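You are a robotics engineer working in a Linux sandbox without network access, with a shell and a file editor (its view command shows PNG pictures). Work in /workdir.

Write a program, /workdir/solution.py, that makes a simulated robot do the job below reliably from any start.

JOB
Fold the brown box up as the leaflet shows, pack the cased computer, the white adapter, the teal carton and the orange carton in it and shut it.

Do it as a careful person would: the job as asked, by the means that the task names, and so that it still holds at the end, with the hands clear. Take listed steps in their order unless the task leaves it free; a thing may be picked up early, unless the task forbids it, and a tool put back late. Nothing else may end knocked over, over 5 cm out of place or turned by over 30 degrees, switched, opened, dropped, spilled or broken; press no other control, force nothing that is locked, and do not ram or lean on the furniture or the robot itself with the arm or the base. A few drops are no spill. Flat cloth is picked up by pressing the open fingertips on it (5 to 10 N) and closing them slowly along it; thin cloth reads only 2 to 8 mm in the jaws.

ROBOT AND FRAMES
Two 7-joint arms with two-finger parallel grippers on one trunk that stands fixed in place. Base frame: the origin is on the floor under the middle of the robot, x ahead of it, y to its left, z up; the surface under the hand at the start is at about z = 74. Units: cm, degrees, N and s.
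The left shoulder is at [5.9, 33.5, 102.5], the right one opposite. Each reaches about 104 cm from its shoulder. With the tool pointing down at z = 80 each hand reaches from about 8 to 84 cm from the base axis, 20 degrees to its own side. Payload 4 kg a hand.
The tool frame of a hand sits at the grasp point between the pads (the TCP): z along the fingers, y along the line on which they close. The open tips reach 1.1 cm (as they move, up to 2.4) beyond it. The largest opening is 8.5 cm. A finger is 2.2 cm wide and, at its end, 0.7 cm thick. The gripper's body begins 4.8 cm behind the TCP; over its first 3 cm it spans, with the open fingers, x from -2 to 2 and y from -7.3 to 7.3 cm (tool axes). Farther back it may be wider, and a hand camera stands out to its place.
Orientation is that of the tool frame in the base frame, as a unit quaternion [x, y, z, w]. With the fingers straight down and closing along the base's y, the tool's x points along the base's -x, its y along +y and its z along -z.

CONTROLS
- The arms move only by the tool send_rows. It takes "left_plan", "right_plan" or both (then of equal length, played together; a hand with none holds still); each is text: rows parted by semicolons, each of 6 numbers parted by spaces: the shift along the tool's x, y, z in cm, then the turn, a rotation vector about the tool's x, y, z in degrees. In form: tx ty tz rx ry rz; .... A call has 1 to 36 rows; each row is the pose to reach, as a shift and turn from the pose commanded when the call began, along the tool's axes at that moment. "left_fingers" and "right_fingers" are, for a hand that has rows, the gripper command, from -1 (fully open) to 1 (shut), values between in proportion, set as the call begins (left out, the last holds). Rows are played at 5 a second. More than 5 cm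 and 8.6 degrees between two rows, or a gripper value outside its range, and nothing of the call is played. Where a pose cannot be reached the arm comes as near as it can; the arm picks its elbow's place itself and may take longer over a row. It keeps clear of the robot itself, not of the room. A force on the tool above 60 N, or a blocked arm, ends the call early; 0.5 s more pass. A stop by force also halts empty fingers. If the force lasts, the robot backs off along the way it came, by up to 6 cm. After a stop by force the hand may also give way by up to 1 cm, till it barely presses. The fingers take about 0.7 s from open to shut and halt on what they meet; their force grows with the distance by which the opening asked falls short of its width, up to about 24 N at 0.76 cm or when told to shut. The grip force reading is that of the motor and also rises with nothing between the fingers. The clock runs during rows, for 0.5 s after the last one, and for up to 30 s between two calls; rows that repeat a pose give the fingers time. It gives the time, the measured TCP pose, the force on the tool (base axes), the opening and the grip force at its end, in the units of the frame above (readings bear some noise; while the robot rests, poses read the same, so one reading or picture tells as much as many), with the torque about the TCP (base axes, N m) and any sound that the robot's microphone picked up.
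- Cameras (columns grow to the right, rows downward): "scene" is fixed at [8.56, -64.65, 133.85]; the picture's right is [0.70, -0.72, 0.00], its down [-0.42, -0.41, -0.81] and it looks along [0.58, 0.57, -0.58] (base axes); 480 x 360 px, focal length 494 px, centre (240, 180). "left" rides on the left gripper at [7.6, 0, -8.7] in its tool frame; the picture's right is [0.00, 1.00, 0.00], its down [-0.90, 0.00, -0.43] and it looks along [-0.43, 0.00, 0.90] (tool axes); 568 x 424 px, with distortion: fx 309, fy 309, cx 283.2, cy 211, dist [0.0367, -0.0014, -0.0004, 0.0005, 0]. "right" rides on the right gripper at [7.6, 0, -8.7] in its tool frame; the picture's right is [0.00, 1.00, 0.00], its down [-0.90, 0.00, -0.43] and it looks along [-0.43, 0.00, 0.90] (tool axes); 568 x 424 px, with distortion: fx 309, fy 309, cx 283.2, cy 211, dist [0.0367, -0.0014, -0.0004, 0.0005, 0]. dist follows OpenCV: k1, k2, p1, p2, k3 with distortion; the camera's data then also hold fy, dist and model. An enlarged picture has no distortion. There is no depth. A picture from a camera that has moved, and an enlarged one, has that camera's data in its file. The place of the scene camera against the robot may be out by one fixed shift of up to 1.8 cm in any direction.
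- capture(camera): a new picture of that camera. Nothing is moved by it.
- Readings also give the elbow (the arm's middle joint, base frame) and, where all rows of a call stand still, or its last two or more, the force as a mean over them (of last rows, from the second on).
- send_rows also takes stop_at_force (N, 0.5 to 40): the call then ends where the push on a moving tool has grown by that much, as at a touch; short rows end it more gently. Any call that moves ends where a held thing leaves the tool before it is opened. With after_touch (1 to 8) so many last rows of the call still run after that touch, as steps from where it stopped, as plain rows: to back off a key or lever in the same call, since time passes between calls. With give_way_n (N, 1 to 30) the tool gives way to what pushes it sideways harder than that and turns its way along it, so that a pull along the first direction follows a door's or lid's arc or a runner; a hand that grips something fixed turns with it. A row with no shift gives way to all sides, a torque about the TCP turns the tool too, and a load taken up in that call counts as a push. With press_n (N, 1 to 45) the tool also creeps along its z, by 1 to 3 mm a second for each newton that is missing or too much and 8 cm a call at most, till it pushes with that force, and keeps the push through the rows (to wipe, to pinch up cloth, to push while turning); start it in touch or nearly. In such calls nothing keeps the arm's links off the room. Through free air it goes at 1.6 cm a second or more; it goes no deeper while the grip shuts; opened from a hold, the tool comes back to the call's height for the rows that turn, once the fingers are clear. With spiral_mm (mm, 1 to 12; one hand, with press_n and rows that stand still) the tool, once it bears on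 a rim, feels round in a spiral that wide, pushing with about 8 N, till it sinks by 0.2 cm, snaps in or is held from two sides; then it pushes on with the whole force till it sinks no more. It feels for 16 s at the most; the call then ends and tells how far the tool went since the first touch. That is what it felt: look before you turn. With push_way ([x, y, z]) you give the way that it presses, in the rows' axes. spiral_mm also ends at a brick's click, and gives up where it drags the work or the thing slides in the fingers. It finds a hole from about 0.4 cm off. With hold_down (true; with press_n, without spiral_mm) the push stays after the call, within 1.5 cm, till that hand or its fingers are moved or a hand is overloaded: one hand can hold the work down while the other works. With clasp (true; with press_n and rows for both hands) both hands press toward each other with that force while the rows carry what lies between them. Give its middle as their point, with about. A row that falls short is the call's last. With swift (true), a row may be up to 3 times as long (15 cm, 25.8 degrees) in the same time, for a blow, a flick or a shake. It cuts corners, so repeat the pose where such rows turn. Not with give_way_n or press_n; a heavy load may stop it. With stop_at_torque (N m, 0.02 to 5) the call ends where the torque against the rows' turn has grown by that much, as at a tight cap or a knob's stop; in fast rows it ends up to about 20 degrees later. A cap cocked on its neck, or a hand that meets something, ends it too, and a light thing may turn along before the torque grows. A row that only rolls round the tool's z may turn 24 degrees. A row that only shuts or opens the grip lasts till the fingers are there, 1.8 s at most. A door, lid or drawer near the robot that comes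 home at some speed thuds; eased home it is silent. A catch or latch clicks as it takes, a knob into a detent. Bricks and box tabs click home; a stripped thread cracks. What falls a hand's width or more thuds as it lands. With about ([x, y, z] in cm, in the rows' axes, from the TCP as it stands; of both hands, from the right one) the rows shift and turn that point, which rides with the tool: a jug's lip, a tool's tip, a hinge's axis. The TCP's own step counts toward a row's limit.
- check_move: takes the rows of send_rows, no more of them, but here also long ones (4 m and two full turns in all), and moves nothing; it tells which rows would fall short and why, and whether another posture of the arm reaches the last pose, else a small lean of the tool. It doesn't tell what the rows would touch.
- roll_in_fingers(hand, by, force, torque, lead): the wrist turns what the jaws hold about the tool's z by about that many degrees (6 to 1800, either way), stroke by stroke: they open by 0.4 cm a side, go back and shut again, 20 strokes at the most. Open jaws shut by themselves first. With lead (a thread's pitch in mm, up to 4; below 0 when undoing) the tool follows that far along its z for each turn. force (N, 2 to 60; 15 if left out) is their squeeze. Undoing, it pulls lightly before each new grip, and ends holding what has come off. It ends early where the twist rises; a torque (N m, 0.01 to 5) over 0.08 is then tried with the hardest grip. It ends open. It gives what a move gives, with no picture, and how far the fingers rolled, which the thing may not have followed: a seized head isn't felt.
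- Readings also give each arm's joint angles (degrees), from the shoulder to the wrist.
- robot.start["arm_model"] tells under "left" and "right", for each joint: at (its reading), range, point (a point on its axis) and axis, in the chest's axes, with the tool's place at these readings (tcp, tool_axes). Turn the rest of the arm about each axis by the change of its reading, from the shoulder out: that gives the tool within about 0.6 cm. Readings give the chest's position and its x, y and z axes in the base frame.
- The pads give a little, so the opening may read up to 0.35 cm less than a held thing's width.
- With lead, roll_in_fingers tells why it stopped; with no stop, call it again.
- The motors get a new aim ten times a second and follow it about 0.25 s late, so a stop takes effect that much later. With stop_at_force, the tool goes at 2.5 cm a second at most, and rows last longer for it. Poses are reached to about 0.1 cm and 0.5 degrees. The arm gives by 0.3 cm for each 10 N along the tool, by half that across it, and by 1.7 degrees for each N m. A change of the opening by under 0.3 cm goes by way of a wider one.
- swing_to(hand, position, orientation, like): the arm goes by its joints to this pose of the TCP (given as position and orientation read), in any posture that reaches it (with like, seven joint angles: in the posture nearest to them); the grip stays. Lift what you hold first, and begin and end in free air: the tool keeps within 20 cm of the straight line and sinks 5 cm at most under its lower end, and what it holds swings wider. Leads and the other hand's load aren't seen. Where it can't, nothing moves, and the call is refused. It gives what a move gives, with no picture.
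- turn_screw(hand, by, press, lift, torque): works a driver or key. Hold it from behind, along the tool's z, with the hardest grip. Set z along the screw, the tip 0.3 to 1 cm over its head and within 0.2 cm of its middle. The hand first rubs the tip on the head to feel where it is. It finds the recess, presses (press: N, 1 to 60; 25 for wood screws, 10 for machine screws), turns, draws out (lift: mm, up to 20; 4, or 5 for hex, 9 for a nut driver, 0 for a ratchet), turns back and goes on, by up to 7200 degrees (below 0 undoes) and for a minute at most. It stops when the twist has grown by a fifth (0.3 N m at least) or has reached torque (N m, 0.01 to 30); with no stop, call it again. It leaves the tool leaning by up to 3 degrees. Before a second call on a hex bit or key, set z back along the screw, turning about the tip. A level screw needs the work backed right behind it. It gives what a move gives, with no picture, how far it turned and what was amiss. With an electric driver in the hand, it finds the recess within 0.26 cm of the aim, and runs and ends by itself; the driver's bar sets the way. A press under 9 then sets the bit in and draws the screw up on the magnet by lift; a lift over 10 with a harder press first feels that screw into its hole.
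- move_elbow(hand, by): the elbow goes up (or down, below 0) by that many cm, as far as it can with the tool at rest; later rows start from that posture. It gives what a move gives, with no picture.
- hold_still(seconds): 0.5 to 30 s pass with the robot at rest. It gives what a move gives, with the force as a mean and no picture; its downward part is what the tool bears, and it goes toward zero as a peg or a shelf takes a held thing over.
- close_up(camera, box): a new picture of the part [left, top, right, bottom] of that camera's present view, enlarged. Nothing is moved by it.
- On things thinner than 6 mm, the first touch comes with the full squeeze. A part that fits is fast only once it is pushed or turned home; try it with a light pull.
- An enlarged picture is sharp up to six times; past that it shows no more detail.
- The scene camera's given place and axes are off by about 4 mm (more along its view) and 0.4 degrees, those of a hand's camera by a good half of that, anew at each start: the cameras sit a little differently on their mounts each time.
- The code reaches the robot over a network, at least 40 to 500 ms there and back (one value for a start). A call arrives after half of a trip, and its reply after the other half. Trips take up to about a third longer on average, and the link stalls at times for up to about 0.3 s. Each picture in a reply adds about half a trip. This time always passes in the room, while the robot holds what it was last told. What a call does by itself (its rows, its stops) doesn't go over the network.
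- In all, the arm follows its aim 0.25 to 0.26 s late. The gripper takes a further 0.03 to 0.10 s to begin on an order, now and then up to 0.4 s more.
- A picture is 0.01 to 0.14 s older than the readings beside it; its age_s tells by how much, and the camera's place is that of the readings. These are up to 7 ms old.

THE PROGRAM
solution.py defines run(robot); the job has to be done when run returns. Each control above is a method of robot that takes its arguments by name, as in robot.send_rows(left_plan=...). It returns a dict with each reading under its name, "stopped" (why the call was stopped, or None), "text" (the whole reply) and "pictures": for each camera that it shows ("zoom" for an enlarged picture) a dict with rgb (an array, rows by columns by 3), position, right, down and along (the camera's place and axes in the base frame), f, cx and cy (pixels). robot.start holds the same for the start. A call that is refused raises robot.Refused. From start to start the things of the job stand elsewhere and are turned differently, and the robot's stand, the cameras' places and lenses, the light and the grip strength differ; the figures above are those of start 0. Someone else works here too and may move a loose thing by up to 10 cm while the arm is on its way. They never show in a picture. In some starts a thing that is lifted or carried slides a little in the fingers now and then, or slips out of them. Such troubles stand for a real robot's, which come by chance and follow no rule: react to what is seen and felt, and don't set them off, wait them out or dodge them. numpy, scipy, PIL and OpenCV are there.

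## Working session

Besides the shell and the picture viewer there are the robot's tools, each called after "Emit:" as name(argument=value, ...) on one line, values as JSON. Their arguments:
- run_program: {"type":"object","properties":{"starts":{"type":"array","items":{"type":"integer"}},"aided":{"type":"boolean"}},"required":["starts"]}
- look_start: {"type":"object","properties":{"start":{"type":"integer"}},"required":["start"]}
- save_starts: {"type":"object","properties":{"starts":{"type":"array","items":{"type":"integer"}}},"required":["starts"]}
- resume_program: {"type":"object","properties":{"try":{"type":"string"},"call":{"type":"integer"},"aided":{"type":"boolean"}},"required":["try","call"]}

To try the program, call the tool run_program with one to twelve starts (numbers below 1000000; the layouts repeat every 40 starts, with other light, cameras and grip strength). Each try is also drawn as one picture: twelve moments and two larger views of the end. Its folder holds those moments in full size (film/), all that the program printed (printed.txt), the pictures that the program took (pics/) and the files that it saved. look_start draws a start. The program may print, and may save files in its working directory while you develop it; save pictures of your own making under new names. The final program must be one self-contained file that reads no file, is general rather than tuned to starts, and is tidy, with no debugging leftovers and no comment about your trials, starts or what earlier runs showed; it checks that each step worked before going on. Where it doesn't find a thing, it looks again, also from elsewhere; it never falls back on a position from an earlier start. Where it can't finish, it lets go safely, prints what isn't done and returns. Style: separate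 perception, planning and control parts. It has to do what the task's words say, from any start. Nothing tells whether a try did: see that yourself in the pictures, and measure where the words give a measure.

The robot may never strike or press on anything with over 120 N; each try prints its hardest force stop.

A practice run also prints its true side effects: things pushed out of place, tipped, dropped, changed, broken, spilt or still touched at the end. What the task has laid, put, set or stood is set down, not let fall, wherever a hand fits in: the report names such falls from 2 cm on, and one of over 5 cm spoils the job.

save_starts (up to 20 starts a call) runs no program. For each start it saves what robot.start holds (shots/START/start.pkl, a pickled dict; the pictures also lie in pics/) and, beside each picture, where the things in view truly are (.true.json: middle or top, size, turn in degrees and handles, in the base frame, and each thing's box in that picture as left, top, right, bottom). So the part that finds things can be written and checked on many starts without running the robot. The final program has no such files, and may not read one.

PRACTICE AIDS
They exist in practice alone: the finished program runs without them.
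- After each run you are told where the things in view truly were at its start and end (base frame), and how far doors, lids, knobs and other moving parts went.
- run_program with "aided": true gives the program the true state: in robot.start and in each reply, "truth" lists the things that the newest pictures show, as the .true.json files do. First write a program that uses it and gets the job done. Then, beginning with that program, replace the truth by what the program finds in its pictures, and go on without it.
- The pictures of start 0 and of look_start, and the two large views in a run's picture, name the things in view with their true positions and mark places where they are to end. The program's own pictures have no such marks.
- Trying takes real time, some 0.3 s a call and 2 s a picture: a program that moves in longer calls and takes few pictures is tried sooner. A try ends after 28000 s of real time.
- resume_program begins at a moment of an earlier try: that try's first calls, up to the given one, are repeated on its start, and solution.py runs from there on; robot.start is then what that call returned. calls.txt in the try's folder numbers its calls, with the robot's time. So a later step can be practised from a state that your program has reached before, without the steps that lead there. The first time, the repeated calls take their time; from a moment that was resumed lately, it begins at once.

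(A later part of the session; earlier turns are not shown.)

```bash
cd /workdir && cat src/e_job.py
```

```text
# ======================================================================================
# The job, step by step
# ======================================================================================

class Flap:
    """A flap that lies flat, as one pad of the open right or left hand works on it.

    Its places are (outward from the crease, up, along the crease), for the end of that pad.
    """

    def __init__(self, job, hand, crease, outward, length, axes):
        self.rig, self.box, self.hand = job.rig, job.box, hand
        self.crease, self.outward = np.array(crease, float), outward
        self.length, self.axes = length, axes

    def part(self):
        return pad_edge(self.axes, self.outward, OPEN)

    def at(self, out, up, along=0.0):
        point = self.crease + self.outward * out + UP * (up + dip(self.axes)) + np.cross(UP, self.outward) * along
        return self.box.pose(point, self.axes, self.part())

    def go(self, places, **options):
        """Move through these places; gives the force on the hand in the box frame."""
        self.rig.move(self.hand, [self.at(*place) for place in places], OPEN, **options)
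        return self.rig.force(self.hand) @ self.box.axes

    def catch(self, force, curve, sink=0.1):
        """Press the pad on the cut edge and bend the flap up along `curve`. True if it came along."""
        edge, out = self.length, self.length - force / 15
        self.rig.approach(self.hand, [self.at(edge + 0.9, 3), self.at(edge + 0.9, 1.2)], OPEN)
        felt = self.go([(edge + 0.9, 0.6), (edge + 0.9, 0.2), (edge + 0.8, -sink), (edge + 0.1, -sink),
                        ((edge + out) / 2, -sink), (out, -sink)], rest=0.4)
        for _ in range(4):
            push = felt @ self.outward - 0.5 * max(felt[2], 0)
            if push > 0.85 * force:
                break
            out -= min((force - push) / 12, 0.8)
            felt = self.go([(out, -sink)], rest=0.4)
        met = (self.box.local(self.rig.point(self.hand, self.part())) - self.crease) @ self.outward
        self.crease += self.outward * np.clip(met + 0.1 - edge, -1.0, 0.6)
        return self.go([(place - 0.1 - (met - out), up) for place, up in curve]) @ self.outward > 2

    def fold_over(self, force, angle, radius, dwell, along):
        """Bend the flap up till a finger gets under it, then hold it well past upright, for it to set."""
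        edge = self.length
        curve = [(edge * cosd(a), edge * sind(a)) for a in range(3, 34, 3)]
        self.go([(edge + 0.9, 7)])
        for _ in range(6):
            caught = self.catch(force, curve)
            self.go([curve[-1], (edge + 0.9, curve[-1][1])])
            if caught:
                break
        else:
            return False
        self.go([(edge + 0.9, 0.3), (edge + 0.5, 0.1)]
                + [(edge * cosd(a) - 0.45, max(0.1, edge * sind(a) - 1.0)) for a in (10, 20, 28, 36, 44, 52, 60)])
        over = [(*flap_arc(radius, a), along * min(1, (a - 60) / 40)) for a in [*range(70, angle, 10), angle]]
        held = np.linalg.norm(self.go(over, rest=0.4)) > 2
        if held:
            self.go(over[-1:], rest=dwell)
        self.go([(*flap_arc(radius + 0.2, a), along) for a in (125, 100)] + [(1, edge + 0.5, along), (1.5, 8, along)])
        return held


def patch(xs, ys, zs):
    return np.array([(x, y, z) for x in xs for y in ys for z in zs], float)


class Job:
    def __init__(self, robot):
        self.rig = Rig(robot)
        self.mat = None
        self.box = None
        self.shape = FLAT
        self.places = {}             # where each thing was last seen
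        self.carrier = None          # the hand that has a thing in it
        self.fallen = set()          # things that have slipped and not been set down since
        self.pin = None              # the point of the box that the left hand last held down

    # ---- looking ---------------------------------------------------------------------

    def overview(self, first=False):
        """Find the mat and the blank from high up; gives the views that show them."""
        rig = self.rig
        for x, y in ((42, -5), (50, -5), (44, 8), (48, -9)):
            poses = {hand: camera_at(ROOM, (x, y + offset, 52), hand_axes(0, 35, 180))
                     for hand, offset in (('left', 17), ('right', -17))}
            if first:
                for hand in HANDS:
                    rig.swing(hand, poses[hand])
            rig.play({hand: [poses[hand]] * 3 for hand in HANDS}, dict.fromkeys(HANDS, 0))
            views = [rig.look(hand) for hand in HANDS]
            self.mat = self.mat or find_mat(views)
            rough = search_box(views, FLAT)
            self.box = rough and fit_box(views, rough, FLAT)
            if self.mat and self.box:
                return views
        raise Trouble('the blank was not found')

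    def view_box(self, y, x=2, opening=0):
        """A view straight down from the right hand's camera, which stands over this point of the box."""
        self.rig.move('right', camera_at(self.box, (x, y, 31), hand_axes(180, 25, 0)), opening, rest=0.4)
        return self.rig.look('right')

    def measure(self, y, shape=None, opening=0):
        """Look where the box is now; gives the view. A box that is held down can't have gone far."""
        self.shape = shape or self.shape
        pin = self.pin if 'left' in self.rig.holding else None
        for x, further in ((2, 0), (6, 3), (-1, 1)):
            view = self.view_box(y + further, x, opening)
            box = fit_box([view], self.box, self.shape, pin)
            if box is None and pin is None:
                rough = search_box([view], self.shape, self.box)
                box = rough and fit_box([view], rough, self.shape)
            if box:
                self.box = box
                return view
        if pin is None:
            raise Trouble('the box was lost from sight')
        return view

    def survey(self, items):
        """Find these things on the table with the left hand's camera; gives those not found."""
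        mat, best = self.mat, dict.fromkeys(items, Sighting(None, 0.0))
        for x, y in ((4, 16), (13, 8), (-2, 24)):
            eye = (mat.near + x, max(mat.left - y, 0), 48)
            self.rig.move('left', camera_at(ROOM, eye, hand_axes(0, 35, 180)), OPEN, rest=0.4)
            view = self.rig.look('left')
            for item in items:
                if best[item].score < 0.58:
                    seen = find_item(view, item, (mat.near - 3, mat.far + 10),
                                     (self.box.origin[1] - 10, mat.left + 3))
                    best[item] = max(best[item], seen, key=lambda sighting: sighting.score)
            if min(sighting.score for sighting in best.values()) >= 0.58:
                break
        self.rig.move('left', PARKED)
        self.rig.unwind('left')
        self.places.update({item: best[item].frame for item in items if best[item].score > 0.35})
        return [item for item in items if best[item].score <= 0.35]

    def find_near(self, view, item, point, radius, floor):
        seen = find_item(view, item, point[0] + np.array([-radius, radius]),
                         point[1] + np.array([-radius, radius]), floor)
        return seen.frame if seen.score > 0.35 else None

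    # ---- the blank -------------------------------------------------------------------

    def drag(self, goal):
        """One stroke of dragging the blank toward `goal`, under a fingertip of each hand."""
        rig = self.rig
        spots = {'left': (0, -14, CARD), 'right': (-7.5, 23, CARD)}
        axes = {'left': hand_axes(0, 20, 120), 'right': hand_axes(0, 18, 200)}

        def finger(hand, frame):
            return ROOM.pose(resting(frame.world(spots[hand]) - ROOM.origin, axes[hand]), axes[hand])

        rig.play({hand: [raised(finger(hand, self.box), 6)] for hand in HANDS}, dict.fromkeys(HANDS, 0))
        for hand in HANDS:
            rig.press(hand, finger(hand, self.box), 15)
        push = {hand: rig.aim[hand][0] - finger(hand, self.box)[0] for hand in HANDS}
        rig.play({hand: [(finger(hand, frame)[0] + push[hand], axes[hand]) for frame in drag_stroke(self.box, goal)]
                  for hand in HANDS})
        for hand in HANDS:
            rig.lift(hand, 6)

    def line_up(self):
        """Bring the blank to where it is folded."""
        self.overview(first=True)
        self.survey(ITEMS)
        goal = folding_place(self.mat, self.places)
        for stroke in range(10):
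            self.drag(goal)
            views = self.overview()
            left = self.box.offset_to(goal)
            if max(np.hypot(*left[:2]) / 1.2, abs(left[2]) / 2.5) < max(1, stroke / 4):
                return self.calibrate(views)
        raise Trouble('the blank could not be lined up')

    def calibrate(self, views):
        """Views of the flat blank from several sides tell how the cameras really sit on the hands."""
        views = views + [self.view_box(7, 4)]
        turned = leaned_to_reach(self.box, 'right', (4, 13, 18), hand_axes(90, 8, -90))
        self.rig.move('right', camera_at(self.box, (4, 21, 30), turned), rest=0.4)
        views.append(self.rig.look('right'))
        self.box = fit_box(views, self.box, FLAT, calibrate=True) or self.box

    def hold(self, x, y, force, top=CARD, toward=-90):
        """The left hand holds the box down at this point, leaning out of the right hand's way."""
        axes = leaned_to_reach(self.box, 'left', (x, y, top), hand_axes(toward, 32, toward))
        self.rig.move('left', self.box.pose((x, y, 10), axes), 0)
        self.rig.press('left', self.box.pose(resting((x, y, top), axes), axes), force)
        self.pin = (x, y, 0)

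    def fold_sides(self):
        self.hold(0, -1.5, 27)
        self.measure(9)
        for side in (1, -1):
            for _ in range(3):
                axes = hand_axes(90, 5, 90 - 90 * side)
                self.rig.move('right', self.box.pose((11.5 * side, 6, 8), axes), OPEN)
                flap = Flap(self, 'right', (HALF_X * side, 0.5, 0), X * side, WALL, axes)
                held = flap.fold_over(12, 146, 3.0, 13, 3 * side)
                view = self.measure(9, SIDES_UP)
                if held and card_share(view, self.box, patch([13.3 * side], range(-6, 7), [CARD])) < 0.5:
                    break
            else:
                raise Trouble('a side would not stay up')
        self.rig.lift('left', 8)

    def fold_ear(self, side, end):
        box = self.box
        axes = leaned_to_reach(box, 'right', (12 * side, 10 * end, 2), hand_axes(90))

        def at(angle, height=2.0, clear=0.0):
            return box.pose(np.array([*ear_face(side, end, angle), height]) + X * side * clear, axes)

        self.rig.approach('right', at(-20, 6.5, 1.3), 0)
        self.rig.move('right', [at(-20, 4, 1.3), at(-20, 2, 1.3)]
                      + [at(angle) for angle in (-20, -10, *range(0, 91, 15), *np.linspace(105, 148, 5))], rest=3)
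        self.rig.move('right', [at(123), at(98, 4), at(98, 6.5)])

    def right_side_up(self, side):
        """Push a side upright again, as folding its ears has pulled it outward."""
        axes = leaned_to_reach(self.box, 'right', (12.5 * side, 3, 2.8), hand_axes(90))
        path = [(13.4, 6.5)] * 2 + [(13.4, 2.8), (12, 2.8), (11, 2.8)] + [(10.1, 2.8)] * 5 + [(11, 2.8), (12.5, 3), (12.5, 6.5)]
        self.rig.move('right', [self.box.pose((x * side, 3, z), axes) for x, z in path])

    def fold_ears(self):
        self.hold(0, -14, 18)
        self.measure(3)
        for side in (-1, 1):
            ends = (1, -1)
            for _ in range(3):
                for end in ends:
                    self.fold_ear(side, end)
                self.right_side_up(side)
                view = self.measure(3)
                ends = [end for end in (1, -1) if card_share(view, self.box, patch(
                    [10.1 * side], np.linspace(9.5, 11, 6) * end, (2.2, 2.6, 3.0))) > 0.6]
                if not ends:
                    break
            else:
                raise Trouble('an ear would not stay in')
        self.rig.lift('left', 8)

    def raise_front(self):
        """The left hand gets a finger under the front wall and stands it up against the ears."""
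        rig, box = self.rig, self.box
        axes = hand_axes(90, 30, 90)
        rig.move('right', box.pose((0, 2, 10), axes), 0)
        rig.press('right', box.pose(resting((0, 2, CARD), axes), axes), 25)
        for _ in range(3):
            flap = Flap(self, 'left', (0, -HALF_Y, 0), -Y, 8.8, hand_axes(180, 5, -90))
            flap.go([(9.7, 7)])
            flap.catch(9, [(8.78, 0.3), (8.75, 0.7), (8.65, 1.3), (8.45, 2), (8.15, 2.6), (7.75, 3.2),
                           (7.2, 3.8), (6.5, 4.3)], sink=0)
            flap.go([(6.5, 4.3), (9.7, 4.3)])
            flap.axes = hand_axes(180, 27, -90)
            rig.approach('left', [flap.at(9.7, 3), flap.at(9.7, 2)])
            flap.go([(9.4, 0.3), (8.3, 0.3), (7.9, 1.2), (7.3, 2), (6.4, 2.4), (5.4, 1.5), (4.6, 0.5), (4.2, 0.5)],
                    step=0.6)
            arc = [flap_arc(*place) for place in ((3.9, 20), (3.7, 35), (3.5, 50), (3.4, 65), (3.3, 80), (3.3, 92))]
            held = flap.go(arc, step=0.5, rest=3)[1] < -1.5
            flap.go([(2, 3.6), (5, 4), (9, 6), (9, 10)])
            if held:
                return rig.lift('right', 8)
        raise Trouble('the front wall would not come up')

    def clamp_side(self):
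        """The right hand holds the light tray in place by its near side."""
        axes = hand_axes(90, 25, 90)
        self.rig.approach('right', self.box.pose((10.1, -0.5, 7), axes), 3.5)
        self.rig.move('right', [self.box.pose((x, -0.5, 1.3), axes) for x in (10.1, HALF_X)])
        if not 0.1 < self.rig.grip('right', 0) < 0.7:
            raise Trouble('the side of the tray is not between the fingers')
        self.rig.holding.add('right')

    def crease_front(self):
        """Press just beyond the top of the front wall till it lies on the ears, so that the crease there sets."""
        rig, box = self.rig, self.box
        axes = leaned_to_reach(box, 'left', (0, -4, 2), hand_axes(180), 0)

        def at(y, z):
            return box.pose((2, y, z + dip(axes)), axes)

        rig.approach('left', [at(-16, 11)] * 3 + [at(-16, 5)], 0)
        rig.move('left', [at(-11.5, 4.9), at(-9.5, 5.7), at(-8.2, 6.1)], step=1)
        rig.move('left', [at(-7.2, 6), at(-6.5, 5.6), at(-6.1, 5)], step=0.3)
        for y, z in ((-6.2, 4.2), (-6.3, 3.8), (-6.5, 3.4), (-6.9, 3.1)):
            rig.move('left', at(y, z), step=0.2, rest=0.6)
            if rig.point('left')[2] - TABLE - dip(axes) < 4.95:
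                break
        rig.move('left', rig.aim['left'], rest=2)
        rig.move('left', [at(-6.4, 5.5), at(-9, 6.5), at(-13, 6.5)], step=1.5)

    def roll_front(self):
        """Take the inner wall by its end over the ears and down, without leaning on the ears."""
        box = self.box

        def at(y, z, lean):
< truncated lines 304-433 >
...he thing over to `pose` and lower it till it stands. False if it met something else."""
        rig = self.rig
        here = rig.aim[hand]
        rig.move(hand, [raised(here, max(0, pose[0][2] + carry - here[0][2])), raised(pose, carry)],
                 rest=0.4, step=2.5, carrying=True)
        rig.trim(hand)
        width = rig.opening(hand)
        if width < 2:
            raise Slipped('the fingers are empty')
        touched = not rig.move(hand, raised(pose, -0.6), touch=4, carrying=True)
        if touched and rig.pose(hand)[0][2] > pose[0][2] + 1.5:
            return False
        rig.grip(hand, min(OPEN, width + 0.9))
        self.carrier = None
        rig.lift(hand, 8)
        return True

    def set_aside(self, hand, item, pose):
        """Stand the thing, which was gripped at `pose`, on the spot that both hands reach."""
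        shift = handover_spot(self.box, self.obstacles(item)) - self.places[item].origin
        target = (pose[0] + shift - UP * self.floor_under(item), pose[1])
        if not self.set_down(hand, target, 5.4 if self.floor_under(item) or hand == 'right' else 4.0):
            raise Trouble(f'there is no room to stand the {item.name}')
        self.places[item] = self.places[item].moved((*shift[:2], 0))

    def into_tray(self, item):
        """One try at taking a thing from where it was last seen to its place in the tray."""
        if not self.fit_for_tray(item):
            hand = 'right' if self.floor_under(item) else 'left'
            self.park('left' if hand == 'right' else 'right')
            pose = self.pick(hand, item, False)
            if pose is None:
                return
            self.set_aside(hand, item, pose)
        self.park('left')
        pose = self.pick('right', item, True)
        if pose is None:
            return
        spot = Frame(*self.box.world((*item.spot, 0))[:2], self.box.yaw)
        target = grasp_pose(spot, CARD, self.box.axes @ hand_axes(item.heading), item.size[item.across])
        near = self.floor_under(item) and misplacement(self.box, item, self.places[item]) < 1.5
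        if self.set_down('right', target, 1.5 if near else 5.1):
            self.fallen.discard(item)
        else:
            self.set_aside('right', item, pose)

    def check_tray(self, items):
        """Look into the tray; gives those of the things that are not in their places."""
        self.park('right')
        view = self.measure(2, opening=OPEN)
        amiss = []
        for item in items:
            seen = self.find_near(view, item, self.box.origin, 9, CARD)
            if seen and in_tray(self.box, seen):
                self.places[item] = seen
            if not seen or misplacement(self.box, item, seen) > 1.0 or item in self.fallen:
                amiss.append(item)
        return amiss

    def pack(self):
        self.rig.lift('left', 14)
        self.park('left')
        waiting = self.check_tray(ITEMS)
        for _ in range(4 * len(ITEMS)):
            if not waiting:
                return
            item = waiting[0]
            loose = [thing for thing in waiting if thing not in self.places or not self.floor_under(thing)]
            self.park('right')
            if loose and item in self.survey(loose):
                raise Trouble(f'the {item.name} was not found')
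            try:
                self.into_tray(item)
            except Slipped:
                self.rig.grip(self.carrier, OPEN)
                self.carrier = None
                self.fallen.add(item)
            self.park('left')
            waiting = self.check_tray(ITEMS)
        raise Trouble(f'the {waiting[0].name} could not be packed')

    # ---- the lid ---------------------------------------------------------------------

    def centre_tray(self):
        """The left hand draws the packed tray to the middle by its front wall."""
        rig = self.rig
        goal = closing_place(self.mat)
        self.park('left')
        for _ in range(3):
            self.park('right')
            box = self.box
            axes = leaned_to_reach(box, 'left', (0, -7, 2), hand_axes(180), 0)

            def at(frame, z):
                return frame.pose((1, -7.05, z + dip(axes)), axes)

            rig.approach('left', [at(box, 12), at(box, 6)], 2.5)
            if rig.move('left', at(box, 2.4), touch=6) and 0.6 < rig.grip('left', 0.3) < 1.4:
                self.box = goal
                rig.move('left', [at(box.moved(box.offset_to(goal) * t), 2.4) for t in np.linspace(0, 1, 16)], rest=0.4)
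            rig.grip('left', 2.5)
            rig.lift('left', 10)
            rig.move('left', self.box.pose((0, -20, 14), hand_axes(180, 20, -60)))
            self.measure(9)
            if np.hypot(*self.box.offset_to(goal)[:2]) < 2.5:
                return
        raise Trouble('the tray could not be moved')

    def hold_tray(self):
        """Hold the tray down through the computer, the largest flat place in it."""
        computer = ITEMS[0]
        self.hold(computer.spot[0], computer.spot[1] - 1.3, 24, CARD + computer.size[2], -105)

    def grip_lid_flap(self):
        """Lift the lid by its cut edge, slip a finger under it and shut the hand on the lid's flap."""
        rig, edge = self.rig, LID + FLAP
        flap = Flap(self, 'right', (0, HALF_Y + WALL, 0), Y, edge, hand_axes(180, 5, 90))
        flap.go([(edge + 0.9, 7)])
        if not flap.catch(7.5, [((edge + a / 150) * cosd(a), edge * sind(a)) for a in range(2, 29, 2)], sink=0.05):
            return False
        under = ((0.35, 30, 12), (0.35, 32, 20), (0.35, 34, 28), (0.4, 36, 36), (0.5, 38, 44), (0.8, 41, 47))
        rig.move('right', [self.box.pose(flap.crease + (edge - depth) * np.array([0, cosd(a), sind(a)]),
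                                         hand_axes(180, lean, 90), flap.part()) for depth, a, lean in under])
        rig.move('right', lid_chord(self.box, 18.3, 46, 40), 5, rest=0.2)
        return 0.1 < rig.grip('right', 0) < 0.7

    def swing_back_wall(self):
        """Pull back wall and lid straight, stand them up, and lay them down with the flap kept upright."""
        rig, box, to_flap = self.rig, self.box, WALL + LID
        for radius in np.arange(18.45, 20.5, 0.15):
            rig.move('right', lid_chord(box, radius, 46, 44), rest=0.4)
            if rig.force('right') @ box.axes @ (0, cosd(46), sind(46)) < -5:
                break
        else:
            return False
        rig.move('right', [lid_chord(box, radius, a, 90 - a) for a in range(50, 103, 4)], rest=1)
        grip = np.clip(radius - to_flap - 0.1, 0.5, 1.5)
        rig.move('right', [raised(lid_chord(box, to_flap + 0.1, a, 0), grip)
                           for a in (*range(96, 29, -4), *range(28, 0, -3))])
        return 0.1 < rig.opening('right') < 0.7

    def fold_back(self):
        rig = self.rig
        self.hold_tray()
        for _ in range(6):
            self.measure(12)
            if self.grip_lid_flap() and self.swing_back_wall():
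                break
            rig.grip('right', 5)
            rig.move('right', [lid_chord(self.box, 24, 40, 40), lid_chord(self.box, 26, 40, 20)], OPEN)
        else:
            raise Trouble("the lid's flap could not be folded")
        rig.lift('left', 10)
        self.hold(0, 15, 27)
        rig.grip('right', 5)
        rig.lift('right', 8)

    def fold_wings(self):
        self.measure(17, FLAP_UP)
        for side, shape in ((-1, ONE_WING_UP), (1, WINGS_UP)):
            for _ in range(3):
                axes = hand_axes(90, 5, 90 - 90 * side)
                self.rig.move('right', self.box.pose((11.5 * side, 22, 8), axes), OPEN)
                flap = Flap(self, 'right', (LID_HALF_X * side, 19.5, 0), X * side, WING, axes)
                held = flap.fold_over(15, 174, 2.4, 6, 2.8 * side)
                view = self.measure(17, shape)
                if held and card_share(view, self.box, patch([11.9 * side], range(16, 24), [CARD])) < 0.5:
                    break
            else:
                raise Trouble('a wing would not stay up')

    def raise_lid(self):
        """Swing the lid up by its near wing, which keeps it straight, so that the back wall's crease sets."""
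        rig = self.rig
        hinge, axes = np.array([0, HALF_Y, CARD / 2]), hand_axes(-90, 46, 90)

        def at(angle, back=0.0):
            swing = turn(X, angle)
            point = np.array([LID_HALF_X - 0.1, 18.5, 1.2]) - axes[:, 2] * back
            return self.box.pose(hinge + swing @ (point - hinge), swing @ axes)

        for _ in range(3):
            rig.approach('right', [self.box.pose((7, 26, 12), hand_axes(180, 20, 90)), at(0, 7)], 5.5)
            rig.move('right', at(0), rest=0.2)
            if 0.1 < rig.grip('right', 0) < 0.7:
                break
            rig.move('right', [at(0), at(0, 7), self.box.pose((7, 26, 12), hand_axes(180, 20, 90))], 5.5)
            self.measure(17)
        else:
            raise Trouble("the lid's wing is not between the fingers")
        rig.lift('left', 10)
        self.hold_tray()
        angles = range(0, 89, 4)
        with suppress(FellShort):
            rig.move('right', [at(angle) for angle in angles])
        rig.move('right', rig.aim['right'], rest=5)
        top = min(angles, key=lambda angle: np.linalg.norm(at(angle)[0] - rig.aim['right'][0]))
        rig.move('right', [at(angle) for angle in np.linspace(top, top / 2, 8)])
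        rig.grip('right', 3.5)
        rig.move('right', at(top / 2, 7))
        box = self.box
        rig.move('right', [box.pose((17, 17, 20), hand_axes(-120, 10, 90)),
                           box.pose((15, 27, 16), hand_axes(180, 35, 90))], 0)
        rig.lift('left', 10)
        self.shape = LID_UP

    def measure_front(self):
        """Look where the tray is with the left hand's camera, as the lid is in the right one's way."""
        for x, y in ((2, -8), (5, -12), (-1, -10)):
            self.rig.move('left', camera_at(self.box, (x, y, 27), hand_axes(180, 25, 0)), OPEN, rest=0.4)
            box = fit_box([self.rig.look('left')], self.box, LID_UP)
            if box:
                self.box = box
                return
        raise Trouble('the tray was lost from sight')

    def tuck_lid(self):
        """One hand pushes the lid over; the other tucks its flap behind the front wall and presses it home."""
        rig, box = self.rig, self.box
        front = leaned_to_reach(box, 'left', (0, -7, 2), hand_axes(180, 25, -90), 0)
        stop = leaned_to_reach(box, 'left', (0, -7, 2), hand_axes(180, 45, -90), 0)

        def left(y, z, axes=front):
            return box.pose((0, y, z), axes, tip_edge(axes, Y))

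        def right(y, z, lean=40):
            axes = hand_axes(180, lean, 90)
            return box.pose((0, y, z), axes, tip_edge(axes, -Y))

        def behind_lid(angle, radius=8):
            return right(HALF_Y - radius * sind(angle) + 0.15 * cosd(angle),
                         WALL + radius * cosd(angle) + 0.15 * sind(angle), np.interp(angle, (0, 65), (45, 35)))

        def tuck(lid, flap, further):
            y, z = tuck_point(lid, flap)
            return left(y + further, z)

        rig.approach('left', [left(-10, 9, stop), left(-9, 3.3, stop)], 0)
        rig.move('left', left(-7.8, 3.3, stop), rest=0.2)
        rig.approach('right', [box.pose((8, 27, 8), hand_axes(180, 45, 90)), behind_lid(-65, 12)], 0)
        rig.move('right', [behind_lid(-45, 9)] + [behind_lid(a) for a in (-30, 0, 30, 45, 55, 62, 66)],
                 step=1.5, rest=0.2)
        rig.approach('left', [left(-11, 4, stop), left(-11, 10), left(*tuck_point(24, 52, 1.5))])
        rig.move('left', [tuck(24, 52, 0), tuck(22, 60, 0)], step=0.5, rest=0.2)
        rig.move('right', [right(2, 9), right(8, 7), right(9, 3.2), right(8.2, 3), right(7.55, 3)], step=1.5, rest=0.2)
        for place in ((21, 75, 0.3), (20, 90, 0.55), (18, 103, 0.8), (15, 106, 0.9), (12, 104, 0.9)):
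            rig.move('left', tuck(*place), step=0.4)
        rig.move('left', [left(-6.5, 5.1), left(-7.5, 5.3), left(-8, 7)], step=0.6)
        rig.move('left', [left(-7, 10), left(-4.5, 10)])
        rig.move('left', left(-4.5, 5.0), touch=9)
        home = box.local(rig.point('left'))[2] < 5.9
        if home:
            rig.move('left', left(-4.5, 4.5), rest=5)
        rig.move('left', left(-4.5, 9), step=0.6)
        rig.move('right', [right(9, 3), right(14, 4), right(24, 6)], step=2)
        rig.move('left', box.pose((0, -20, 16), front))
        return home

    def lid_is_down(self):
        """Seen from behind, a lid that has sprung up hides the mat beyond the front wall."""
        self.rig.move('right', [self.box.pose((4, 27, 16), hand_axes(150, 30, 90)),
                                camera_at(self.box, (0, 24, 26), hand_axes(90, 15, 90))], rest=3)
        view = self.rig.look('right')
        self.box = fit_box([view], self.box, SHUT) or self.box
        above = card_share(view, self.box, patch((-8, -7, -6, 6, 7, 8), [-6.4], (5.8, 6.1)))
        top = card_share(view, self.box, patch((-8, -7, -6, 6, 7, 8), range(-5, 6), [4.3]))
        return above < 0.3 and top > 0.6

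    def shut(self):
        for _ in range(4):
            self.measure_front()
            home = self.tuck_lid()
            if self.lid_is_down() and home:
                return
            self.rig.move('right', self.box.pose((8, 29, 16), hand_axes(180, 35, 90)))
        raise Trouble('the lid would not stay shut')

    def let_go(self):
        """Set down whatever is carried, release the box and take both hands up and away."""
        rig = self.rig

        def release(hand):
            rig.holding.discard(hand)
            rig.trim(hand)
            if hand == self.carrier:
                rig.move(hand, raised(rig.aim[hand], TABLE + 1 - rig.point(hand)[2]), touch=4)
            rig.grip(hand, min(OPEN, rig.opening(hand) + 1.5))

        for action in (release, lambda hand: rig.lift(hand, 20)):
            for hand in ('right', 'left'):
                try:
                    action(hand)
                except Trouble as trouble:
                    print(f'The {hand} hand could not be taken clear: {trouble}')


def run(robot):
    job = Job(robot)
    steps = [('line up the blank', job.line_up), ('fold the sides', job.fold_sides),
             ('fold the ears', job.fold_ears), ('raise the front wall', job.raise_front),
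             ('lock the front wall', job.lock_front), ('pack the four things', job.pack),
             ('move the tray to the middle', job.centre_tray), ('fold the back wall and the flap', job.fold_back),
             ('fold the wings', job.fold_wings), ('raise the lid', job.raise_lid), ('shut the lid', job.shut)]
    for index, (_, step) in enumerate(steps):
        try:
            step()
        except Trouble as trouble:
            print(f'Stopped: {trouble}. Not done: {", ".join(name for name, _ in steps[index:])}.')
            break
    else:
        print('The box is folded, packed and shut.')
    job.let_go()
```

```bash
cd /workdir && sed -n 300,436p src/e_job.py
```

```text
        """Take the inner wall by its end over the ears and down, without leaning on the ears."""
        box = self.box

        def at(y, z, lean):
            axes = leaned_to_reach(box, 'left', (0, -4, 2), hand_axes(180, lean, -90), 0)
            return box.pose((2, y, z + dip(axes)), axes, tip_edge(axes, -Y))

        self.rig.approach('left', at(-13, 6.2, 45), 0)
        self.rig.move('left', [at(-9.3, 6.4, 45), at(-7.2, 6.6, 45)], step=1)
        for place in ((-5.5, 6.1, 40), (-4.8, 5.2, 35), (-4.9, 4.2, 28), (-5, 3, 20)):
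            self.rig.move('left', at(*place), step=0.4)
        self.rig.move('left', at(-5.3, 1.9, 12), step=0.4, rest=2)
        self.rig.move('left', [at(-4.4, 3.5, 12), at(-4.6, 5.5, 20), at(-6, 8, 30), at(-13, 10, 45)])

    def pinch_front(self):
        """Stand the front wall up with one pad and squeeze the inner wall to it with the other.

        Toward the end the hand leans out, so that the inner pad lifts the tabs over the floor.
        """
        rig, box = self.rig, self.box

        def at(y, z, lean, opening):
            axes = leaned_to_reach(box, 'left', (0, -7, 2), hand_axes(180, lean, -90), 0)
            return box.pose((1, y, z + dip(axes)), axes, pad_edge(axes, -Y, max(opening, 1)))

        rig.approach('left', [at(-15, 9, 45, 4.5), at(-15, 2.6, 45, 4.5)], 4.5)
        rig.move('left', at(-7.55, 2.5, 45, 4.5), step=1)
        for opening, z, lean in ((4.5, 2.3, 29), (4.1, 2, 18), (3.6, 1.5, 9), (3.2, 0.7, 0), (2.4, 0.6, 0),
                                 (1.7, 0.6, 3), (1, 0.6, 8), (0, 0.6, 13)):
            rig.move('left', at(-7.55, z, lean, opening), opening, rest=0.2)
        rig.move('left', rig.aim['left'], rest=1)
        rig.move('left', at(-7.55, 0.6, 0, 0), rest=2)
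        for opening in (0.9, 1.25, 1.6, 3, 5.5):
            rig.grip('left', opening)
        rig.lift('left', 9)

    def seat_front(self):
        """Press on top of the doubled wall, which drives its tabs into the slots."""
        axes = leaned_to_reach(self.box, 'left', (0, -7, 4.4), hand_axes(180), 0)

        def at(z):
            return self.box.pose((0, -6.95, z + dip(axes)), axes)

        self.rig.approach('left', [at(9)] * 3 + [at(5.5)], 0)
        for z in (4.2, 3.8):
            self.rig.move('left', at(z), rest=0.4)
        seated = self.rig.force('left')[2] > 3 and self.rig.point('left')[2] - TABLE - dip(axes) < 4.8
        self.rig.move('left', [at(5), at(9)])
        return seated

    def front_stands(self):
        """Whether the front wall stays upright by itself."""
        self.rig.move('left', self.box.pose((0, -24, 14), hand_axes(180, 20, -60)))
        view = self.measure(3, FRONT_UP)
        return card_share(view, self.box, patch(range(-7, 8), (-10.5, -11), [0])) < 0.3

    def lock_front(self):
        rig = self.rig
        self.measure(9, FRONT_UP)
        for attempt in range(4):
            self.clamp_side()
            if attempt == 0:
                self.crease_front()
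                self.roll_front()
            self.pinch_front()
            rig.holding.discard('right')
            rig.grip('right', 3)
            rig.lift('right', 8)
            if self.front_stands() and self.seat_front():
                self.shape = TRAY_MADE
                return
        raise Trouble('the front wall would not lock')

    # ---- packing ---------------------------------------------------------------------

    def floor_under(self, item):
        return CARD if in_tray(self.box, self.places[item]) else 0.0

    def obstacles(self, item):
        others = [Obstacle(place, cuboid(other.size)) for other, place in self.places.items() if other != item]
        return others + tray_walls(self.box)

    def grasp_for(self, hand, item, for_tray):
        return best_grasp(hand, item, self.places[item], self.floor_under(item), self.obstacles(item),
                          self.mat, for_tray)

    def fit_for_tray(self, item):
        """Whether the right hand can take the thing, as it lies, straight into the tray."""
        grasp = self.grasp_for('right', item, True)
        return grasp is not None and grasp.cost < 20 and self.places[item].origin[1] < 12

    def park(self, hand):
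        here = self.rig.aim[hand]
        clear = raised(here, max(0, TABLE + 14 - here[0][2]))
        away = PARKED if hand == 'left' else camera_at(self.box, (2, 10, 31), hand_axes(180, 25, 0))
        if np.linalg.norm(away[0] - here[0]) > 1:
            self.rig.move(hand, [clear, away])
        self.rig.unwind(hand)

    def pick(self, hand, item, for_tray):
        """Look from just above the thing till two looks agree, then grip and lift it."""
        rig = self.rig
        height = 7.0
        for _ in range(8):
            grasp = self.grasp_for(hand, item, for_tray)
            if grasp is None or (for_tray and grasp.cost > 45):
                return None
            while gap_to(hand_balls(raised(grasp.pose, height), OPEN), self.obstacles(item)) < 0.3:
                height += 0.5
            far = np.linalg.norm((grasp.pose[0] - rig.aim[hand][0])[:2]) > 12
            rig.approach(hand, [raised(grasp.pose, 12)] * int(far) + [raised(grasp.pose, height)], OPEN)
            before = self.places[item]
            seen = self.find_near(rig.look(hand), item, before.origin, 12, self.floor_under(item))
            if seen is None:
                return None
            self.places[item] = seen
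            change = before.offset_to(seen)
            steady = np.hypot(*change[:2]) < 0.5 and abs(wrap(change[2], 180)) < 7
            if steady and height < 7:
                break
            height = 3.5 if np.hypot(*change[:2]) < 3 else 7.0
        else:
            return None
        pose = (grasp.pose[0] + (*change[:2], 0), turn(UP, wrap(change[2], 180)) @ grasp.pose[1])
        rig.move(hand, raised(pose, height), grasp.opening, rest=0.2)
        if rig.move(hand, pose, touch=7, rest=0.2) and abs(rig.grip(hand, 0) + 0.15 - grasp.width) < 0.8:
            self.carrier = hand
            return pose
        rig.grip(hand, grasp.opening)
        rig.lift(hand, 10)
        return None

    def set_down(self, hand, pose, carry):
        """Carry the thing over to `pose` and lower it till it stands. False if it met something else."""
        rig = self.rig
        here = rig.aim[hand]
        rig.move(hand, [raised(here, max(0, pose[0][2] + carry - here[0][2])), raised(pose, carry)],
```

```bash
cd /workdir && cat src/a_base.py src/c_plan.py
```

```text
"""Fold the brown box from its flat blank, pack four things into it and shut it.

Units are cm, degrees, N and s.  A pose is a pair (TCP position, 3 x 3 tool axes).
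The box frame has its origin under the middle of the box's floor, with y toward the
lid, z up and x along the hinge of the lid (toward the robot, once the blank is lined up).
"""
import re
from collections import namedtuple
from contextlib import suppress

import cv2
import numpy as np
from scipy.optimize import least_squares
from scipy.spatial.transform import Rotation

# ======================================================================================
# Geometry: the robot, the box and the things to pack
# ======================================================================================

X, Y, UP = np.eye(3)
TABLE = 74.0
HANDS = ('left', 'right')
SHOULDER = {'left': np.array([5.9, 33.5, 102.5]), 'right': np.array([5.9, -33.5, 102.5])}
POSTURE = {'left': [-8, 21, -27, 90, 10, 71, -21], 'right': [-6, 34, -43, 82, 23, 73, -39]}
REACH = 70.3                         # from the shoulder to the wrist, with some bend left
WRIST = np.array([0, 0, -31.07])     # this and the next two are in the tool frame
CAMERA = np.array([7.6, 0, -8.7])
TIP = np.array([0, 0, 2.33])         # the end of the shut fingers
OPEN = 8.5

CARD = 0.27                          # thickness of the card
HALF_X, HALF_Y = 9.65, 7.4           # from the middle of the floor to its creases
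WALL = 4.11                          # height of the walls, crease to crease
LID, LID_HALF_X = 13.8, 9.2
WING, FLAP = 3.25, 3.27

# Colours are ranges of (light, red, blue); see `shades`.
BLACK = ((0.0, 0.25), (-0.16, 0.08), (-0.25, 0.06))
GREY = ((0.0, 0.75), (-0.06, 0.08), (-0.25, 0.04))
WHITE = ((0.6, 3.0), (-0.035, 0.05), (-0.04, 0.03))
TEAL = ((0.2, 1.5), (-0.5, -0.11), (-0.02, 0.1))
ORANGE = ((0.7, 1.6), (0.11, 0.5), (-0.4, -0.055))
DARK_ORANGE = ((0.2, 0.75), (0.135, 0.6), (-0.5, -0.06))
BROWN = ((0.55, 1.6), (0.04, 0.115), (-0.13, -0.045))
GREEN = ((0.3, 1.4), (-0.13, -0.055), (-0.085, -0.02))

# spot: the thing's place in the box; across: the size that is gripped when it goes in;
# heading: where the hand's camera then points.
Item = namedtuple('Item', 'name size spot across heading colours')
ITEMS = (
    Item('cased computer', (8.4, 5.4, 2.7), (-3.6, 2.1), 1, 180, (BLACK, GREY)),
    Item('white adapter', (6.2, 4.0, 2.5), (4.7, 2.9), 1, 180, (WHITE,)),
    Item('teal carton', (7.4, 3.8, 2.4), (4.1, -2.7), 1, 180, (TEAL,)),
    Item('orange carton', (4.6, 4.0, 2.2), (-4.0, -3.2), 0, -90, (ORANGE, DARK_ORANGE)),
)


class Trouble(Exception):
    """A step did not work."""


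def sind(angle):
    return np.sin(np.radians(angle))


def cosd(angle):
    return np.cos(np.radians(angle))


def wrap(angle, period=360):
    return (angle + period / 2) % period - period / 2


def bearing(vector):
    return np.degrees(np.arctan2(vector[1], vector[0]))


def level(heading):
    return np.array([cosd(heading), sind(heading), 0.0])


def turn(axis, angle):
    return Rotation.from_rotvec(np.asarray(axis, float) * np.radians(angle)).as_matrix()


def tilt(lean, toward):
    """The turn that leans a hand's wrist over by `lean`, toward a heading."""
    return turn(np.cross(UP, level(toward)), lean)


def hand_axes(heading, lean=0, toward=0):
    """Tool axes with the fingers down and the camera on the side `heading`, then leaned."""
    x = level(heading)
    return tilt(lean, toward) @ np.stack([x, np.cross(x, UP), -UP], 1)


def blend(a, b, share):
    step = Rotation.from_matrix(a[1].T @ b[1]).as_rotvec() * share
    return a[0] + (b[0] - a[0]) * share, a[1] @ Rotation.from_rotvec(step).as_matrix()


def raised(pose, height):
    return pose[0] + UP * height, pose[1]


class Frame:
    """An upright frame that lies on the table."""

    def __init__(self, x, y, yaw):
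        self.state = np.array([x, y, yaw], float)
        self.origin = np.array([x, y, TABLE])
        self.yaw = yaw
        self.axes = turn(UP, yaw)

    def world(self, points):
        return self.origin + np.asarray(points, float) @ self.axes.T

    def local(self, points):
        return (np.asarray(points, float) - self.origin) @ self.axes

    def pose(self, point, axes, part=TIP):
        """The pose that has the tool's point `part` at `point`; all given in this frame."""
        axes = self.axes @ axes
        return self.world(point) - axes @ part, axes

    def offset_to(self, other):
        step = other.state - self.state
        return np.array([step[0], step[1], wrap(step[2])])

    def moved(self, step):
        return Frame(*(self.state + step))


def slab(outline, low=0.0, high=CARD):
    """The corners of a convex solid with upright sides."""
    return np.array([(x, y, z) for z in (low, high) for x, y in outline], float)


def block(half_x, y0, y1, low=0.0, high=CARD):
    return slab([(-half_x, y0), (half_x, y0), (half_x, y1), (-half_x, y1)], low, high)


def both_sides(solid):
    return [solid, solid * (-1, 1, 1)]


def cuboid(size):
    return block(size[0] / 2, -size[1] / 2, size[1] / 2, 0, size[2])


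SIDES = (both_sides(slab([(9.65, -7.1), (13.77, -7.1), (13.77, 7.06), (9.65, 7.06)]))
         + both_sides(slab([(9.95, -7.1), (13.6, -7.1), (13.6, -10.4), (12.6, -12.45), (9.95, -12.45)]))
         + both_sides(slab([(9.95, 7.06), (13.55, 7.06), (13.55, 9.95), (12.6, 11.9), (9.95, 11.9)])))
FRONT = ([block(9.8, -11.51, -7.4), slab([(9.35, -11.51), (9.15, -16.2), (-9.15, -16.2), (-9.35, -11.51)])]
         + both_sides(slab([(3.6, -16.2), (7.1, -16.2), (7.1, -16.5), (3.6, -16.5)])))
BACK = [block(9.8, 7.4, 11.51), block(9.3, 11.51, 25.31)]
WINGS = both_sides(slab([(9.3, 12.0), (10.4, 12.65), (11.5, 13.8), (12.2, 15.0), (12.5, 15.8),
                         (12.5, 23.4), (9.3, 24.62)]))
LID_FLAP = [slab([(8.7, 25.31), (7.57, 28.58), (-7.57, 28.58), (-8.7, 25.31)])]
FLOOR = [block(9.65, -7.4, 7.4)]
TRAY = [block(9.8, -7.55, 7.3, 0, 4.25)]

# What the box looks like at each stage: `solids` have edges in known places, while
# `unsure` are spaces somewhere within which sprung-back flaps may stand.
Shape = namedtuple('Shape', 'solids unsure')
LOOSE_SIDES = both_sides(slab([(5, -12.6), (12, -12.6), (12, 12), (5, 12)], 0, 4.3))
LOOSE_EARS = [block(9.8, 5, 9, 0, 4.3)]
LOOSE_WINGS = both_sides(slab([(8, 12), (10.5, 12), (10.5, 24.7), (8, 24.7)], 0, 3.5))
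LOOSE_FLAP = [block(8.7, 25.3, 28.2, 0, 3.3)]
FLAT = Shape(FLOOR + SIDES + FRONT + BACK + WINGS + LID_FLAP, [])
SIDES_UP = Shape(FLOOR + FRONT + BACK + WINGS + LID_FLAP, LOOSE_SIDES)
FRONT_UP = Shape(BACK + WINGS + LID_FLAP, [block(11, -16.5, 9, 0, 4.3), block(9.8, -15, -5, 0, 9)])
TRAY_MADE = Shape(TRAY + BACK + WINGS + LID_FLAP, LOOSE_EARS)
FLAP_UP = Shape(TRAY + BACK + WINGS, LOOSE_EARS + LOOSE_FLAP)
ONE_WING_UP = Shape(TRAY + BACK + WINGS[:1], LOOSE_EARS + LOOSE_FLAP + LOOSE_WINGS[1:])
WINGS_UP = Shape(TRAY + BACK, LOOSE_EARS + LOOSE_FLAP + LOOSE_WINGS)
LID_UP = Shape(TRAY, [block(10.3, 5, 27, 0, 9)])
SHUT = Shape([block(9.8, -7.55, 7.55, 0, 4.3)], [])


# ======================================================================================
# Planning
# ======================================================================================

ROOM = Frame(0, 0, 0)
PARKED = ROOM.pose((54, 34, 26), hand_axes(0, 20, 180))      # for the left hand
Grasp = namedtuple('Grasp', 'cost pose width opening')
Obstacle = namedtuple('Obstacle', 'frame corners')


def finger_length(opening):
    """How far the fingertips reach beyond the TCP; they swing forward as they close."""
    return 1.1 + 0.89 * (np.sqrt(5.7 ** 2 - (opening / 2 - 0.5) ** 2) - np.sqrt(5.7 ** 2 - 3.75 ** 2))


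def pad_edge(axes, way, opening):
    """The middle of the end of the gripping pad that lies toward `way` (tool frame)."""
    return np.array([0, np.sign(axes[:, 1] @ way) * opening / 2, finger_length(opening)])


def tip_edge(axes, way):
    """The outer edge of the shut fingertips that lies toward `way` (tool frame)."""
    return TIP + Y * np.sign(axes[:, 1] @ way) * 0.65


def dip(axes):
    """How far a corner of a leaning fingertip is below the middle of its end."""
    return 1.1 * abs(axes[2, 0])


def resting(point, axes):
    """Where the middle of the shut fingertips is when their lowest corner is as high as `point`."""
    return np.asarray(point, float) + UP * (dip(axes) + 0.65 * abs(axes[2, 1]))


def camera_at(frame, eye, axes):
    return frame.pose(eye, axes, CAMERA)


def reaches(hand, pose):
    return np.linalg.norm(pose[0] + pose[1] @ WRIST - SHOULDER[hand]) < REACH


def leaned_to_reach(box, hand, point, axes, toward=None):
    """The axes, leaned (toward the shoulder, unless told) just enough to get the tips to `point`."""
    if toward is None:
        toward = bearing(box.local(SHOULDER[hand]) - point)
    for lean in range(50):
        if reaches(hand, box.pose(point, tilt(lean, toward) @ axes)):
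            return tilt(lean, toward) @ axes
    raise Trouble(f'the box is out of reach of the {hand} hand')


def hand_balls(pose, opening):
    """Centres and radii of balls that fill the hand, its camera and the wrist."""
    end, half = finger_length(opening), opening / 2
    side = [(0, half + 0.2, end - 1, 1.15), (0, half + 0.4, end - 3, 1.3), (0, 0.8 * half + 1.4, end - 5, 2),
            (0, 0.5 * half + 2.8, end - 7, 2.2), (0, 4.2 + 0.2 * half, -6.4, 2.2), (6, 2.5, -16, 2.8)]
    middle = [(0, 0, -7, 3.9), (0, 0, -10, 4.2), (7.6, 0, -9.6, 3.2)]
    middle += [(0, 0, z, 4.7) for z in (-14, -18, -22, -26.5, -31)]
    balls = np.concatenate([side, np.multiply(side, (1, -1, 1, 1)), middle])
    return balls[:, :3] @ pose[1].T + pose[0], balls[:, 3]


def gap_between(balls, others):
    return (np.linalg.norm(balls[0][:, None] - others[0], axis=2) - balls[1][:, None] - others[1]).min()


def gap_to(balls, obstacles):
    gaps = [10.0]
    for frame, corners in obstacles:
        centres = frame.local(balls[0])
        nearest = np.clip(centres, corners.min(0), corners.max(0))
        gaps.append((np.linalg.norm(centres - nearest, axis=1) - balls[1]).min())
    return min(gaps)


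def gap_to_leaflet(balls, mat):
    """The leaflet leans back from about the far edge of the mat; the fingers don't count."""
    centres, radii = balls
    gaps = (mat.far - 2 - centres[:, 0]) * cosd(25) + (centres[:, 2] - TABLE) * sind(25) - radii
    return gaps[radii >= 2].min()


def tray_walls(box):
    walls = both_sides(slab([(9.5, -7.55), (9.8, 7.3)], 0, 4.3))
    walls += [block(9.8, -7.55, -6.55, 0, 4.4), block(9.8, 6.8, 7.3, 0, 4.1)]
    return [Obstacle(box, wall) for wall in walls]


def working_distance(mat):
    """How far from the robot the box is worked on.

    Its near flaps lie well on the mat or well over the table's edge, lest a finger take an
    edge of those for that of the card.
    """
    return mat.near + (5.5 if mat.near > 42 else 15)


def folding_place(mat, places):
    """Where the blank is folded: square to the robot, within reach and clear of the things."""
    edge = min([place.world(cuboid(item.size))[:, 1].min() for item, place in places.items()] + [mat.left])
    return Frame(working_distance(mat), np.clip(edge - 20.5, -29.0, max(-20.0, mat.right + 27)), 180)


def closing_place(mat):
    """Where the lid is worked on: in the middle, so that both hands get at both ends of the box."""
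    return Frame(working_distance(mat), np.interp(working_distance(mat), (50, 58), (-8, -5)), 180)


def drag_stroke(box, goal):
    """Frames for one stroke of dragging. The card lags behind the fingers, so a stroke overshoots."""
    step = box.offset_to(goal)
    size = max(np.hypot(*step[:2]), abs(step[2]) / 2.8, 0.5)
    share = min(1.06 + 0.35 / size, 12 / size)
    times = [*np.linspace(0, 1, 2 + int(share * size / 0.7)), 1, 1]
    return [box.moved(share * step * (t, t, t ** 1.5)) for t in times]


def grasp_pose(place, floor, axes, width):
    """The pose that grips a thing standing at `place`; `axes` are given in the room."""
    return place.origin + UP * (floor + 1.5) - axes[:, 2] * (finger_length(width) - 0.6), axes


def best_grasp(hand, item, place, floor, obstacles, mat, for_tray):
    """The least awkward grasp. One that is to go into the tray is upright and across a set way."""
    outward = bearing(place.origin - SHOULDER[hand])
    ways = [item.across] if for_tray else [way for way in (0, 1) if item.size[way] < 7]
    leans = [(0, 0)] if for_tray else [(a, b) for a in range(-40, 41, 4) for b in range(-10, 11, 5)]
    found = []
    for way in ways:
        width = item.size[way]
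        upright = hand_axes(outward + wrap(place.yaw + 90 * (1 - way) - outward, 180))
        for pitch, roll in leans:
            pose = grasp_pose(place, floor, upright @ turn(Y, pitch) @ turn(X, roll), width)
            if not (reaches(hand, pose) and reaches(hand, raised(pose, 7))):
                continue
            for play in (2.6, 1.6, 1.0):
                opening = min(OPEN, width + play)
                balls = hand_balls(pose, opening)
                cost = (abs(pitch) + 4 * abs(roll) + width + 4 * (2.6 - play)
                        + 80 * max(0, 0.1 - gap_to(balls, obstacles)) + 6 * max(0, 1 - gap_to_leaflet(balls, mat)))
                found.append(Grasp(cost, pose, width, opening))
    return min(found, key=lambda grasp: grasp.cost, default=None)


def handover_spot(box, obstacles):
    """A free spot in front of the tray that both hands reach."""
    spots = [box.world((x, y, 0)) for x in (2, -2, 4, -6) for y in (-14, -16)]
    return max(spots, key=lambda spot: min(6.3, gap_to((spot[None], np.zeros(1)), obstacles)))


def in_tray(box, place):
    return np.all(np.abs(box.local(place.origin)[:2]) < (HALF_X, HALF_Y))


def misplacement(box, item, place):
    """How far the corners of a thing are from where they belong in the tray."""
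    shift = np.abs(box.local(place.origin)[:2] - item.spot).max()
    period = 180 if item.size[0] - item.size[1] > 1 else 90
    return shift + item.size[0] / 2 * sind(abs(wrap(place.yaw - box.yaw, period)))


def flap_arc(radius, angle):
    """A point on the outer face of a flap that stands at `angle`: (outward from its crease, up)."""
    half = CARD / 2
    return radius * cosd(angle) + half * sind(angle), half + radius * sind(angle) - half * cosd(angle)


def ear_face(side, end, angle):
    """Where the shut fingertips touch the outer face of an ear that is folded in by `angle`."""
    stand = 80                                            # a folded side springs back to this
    up_side = np.array([side * cosd(stand), 0, sind(stand)])
    inward = np.array([-side * sind(stand), 0, cosd(stand)])
    along = cosd(angle) * end * Y + sind(angle) * inward
    normal = sind(angle) * end * Y - cosd(angle) * inward
    point = np.array([HALF_X * side, 7.1 * end, 0]) + 2.6 * up_side + 3.2 * along
    return (point + normal * (CARD / 2 + 0.75 * abs(normal[0]) + 1.1 * abs(normal[1])))[:2]


def lid_chord(box, radius, angle, lean):
    """The pose with the fingertips on the line along which back wall and lid stand at `angle`."""
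    return box.pose((0, HALF_Y + radius * cosd(angle), CARD / 2 + radius * sind(angle)), hand_axes(180, lean, 90))


def tuck_point(lid, flap, standoff=0.0):
    """A point (y, z) on the outer face of the lid's flap; the lid is open by `lid` degrees."""
    hang, out = flap - lid, CARD / 2 + standoff
    return (HALF_Y - LID * cosd(lid) - 2.2 * cosd(hang) - out * sind(hang),
            WALL + LID * sind(lid) - 2.2 * sind(hang) + out * cosd(hang))
```

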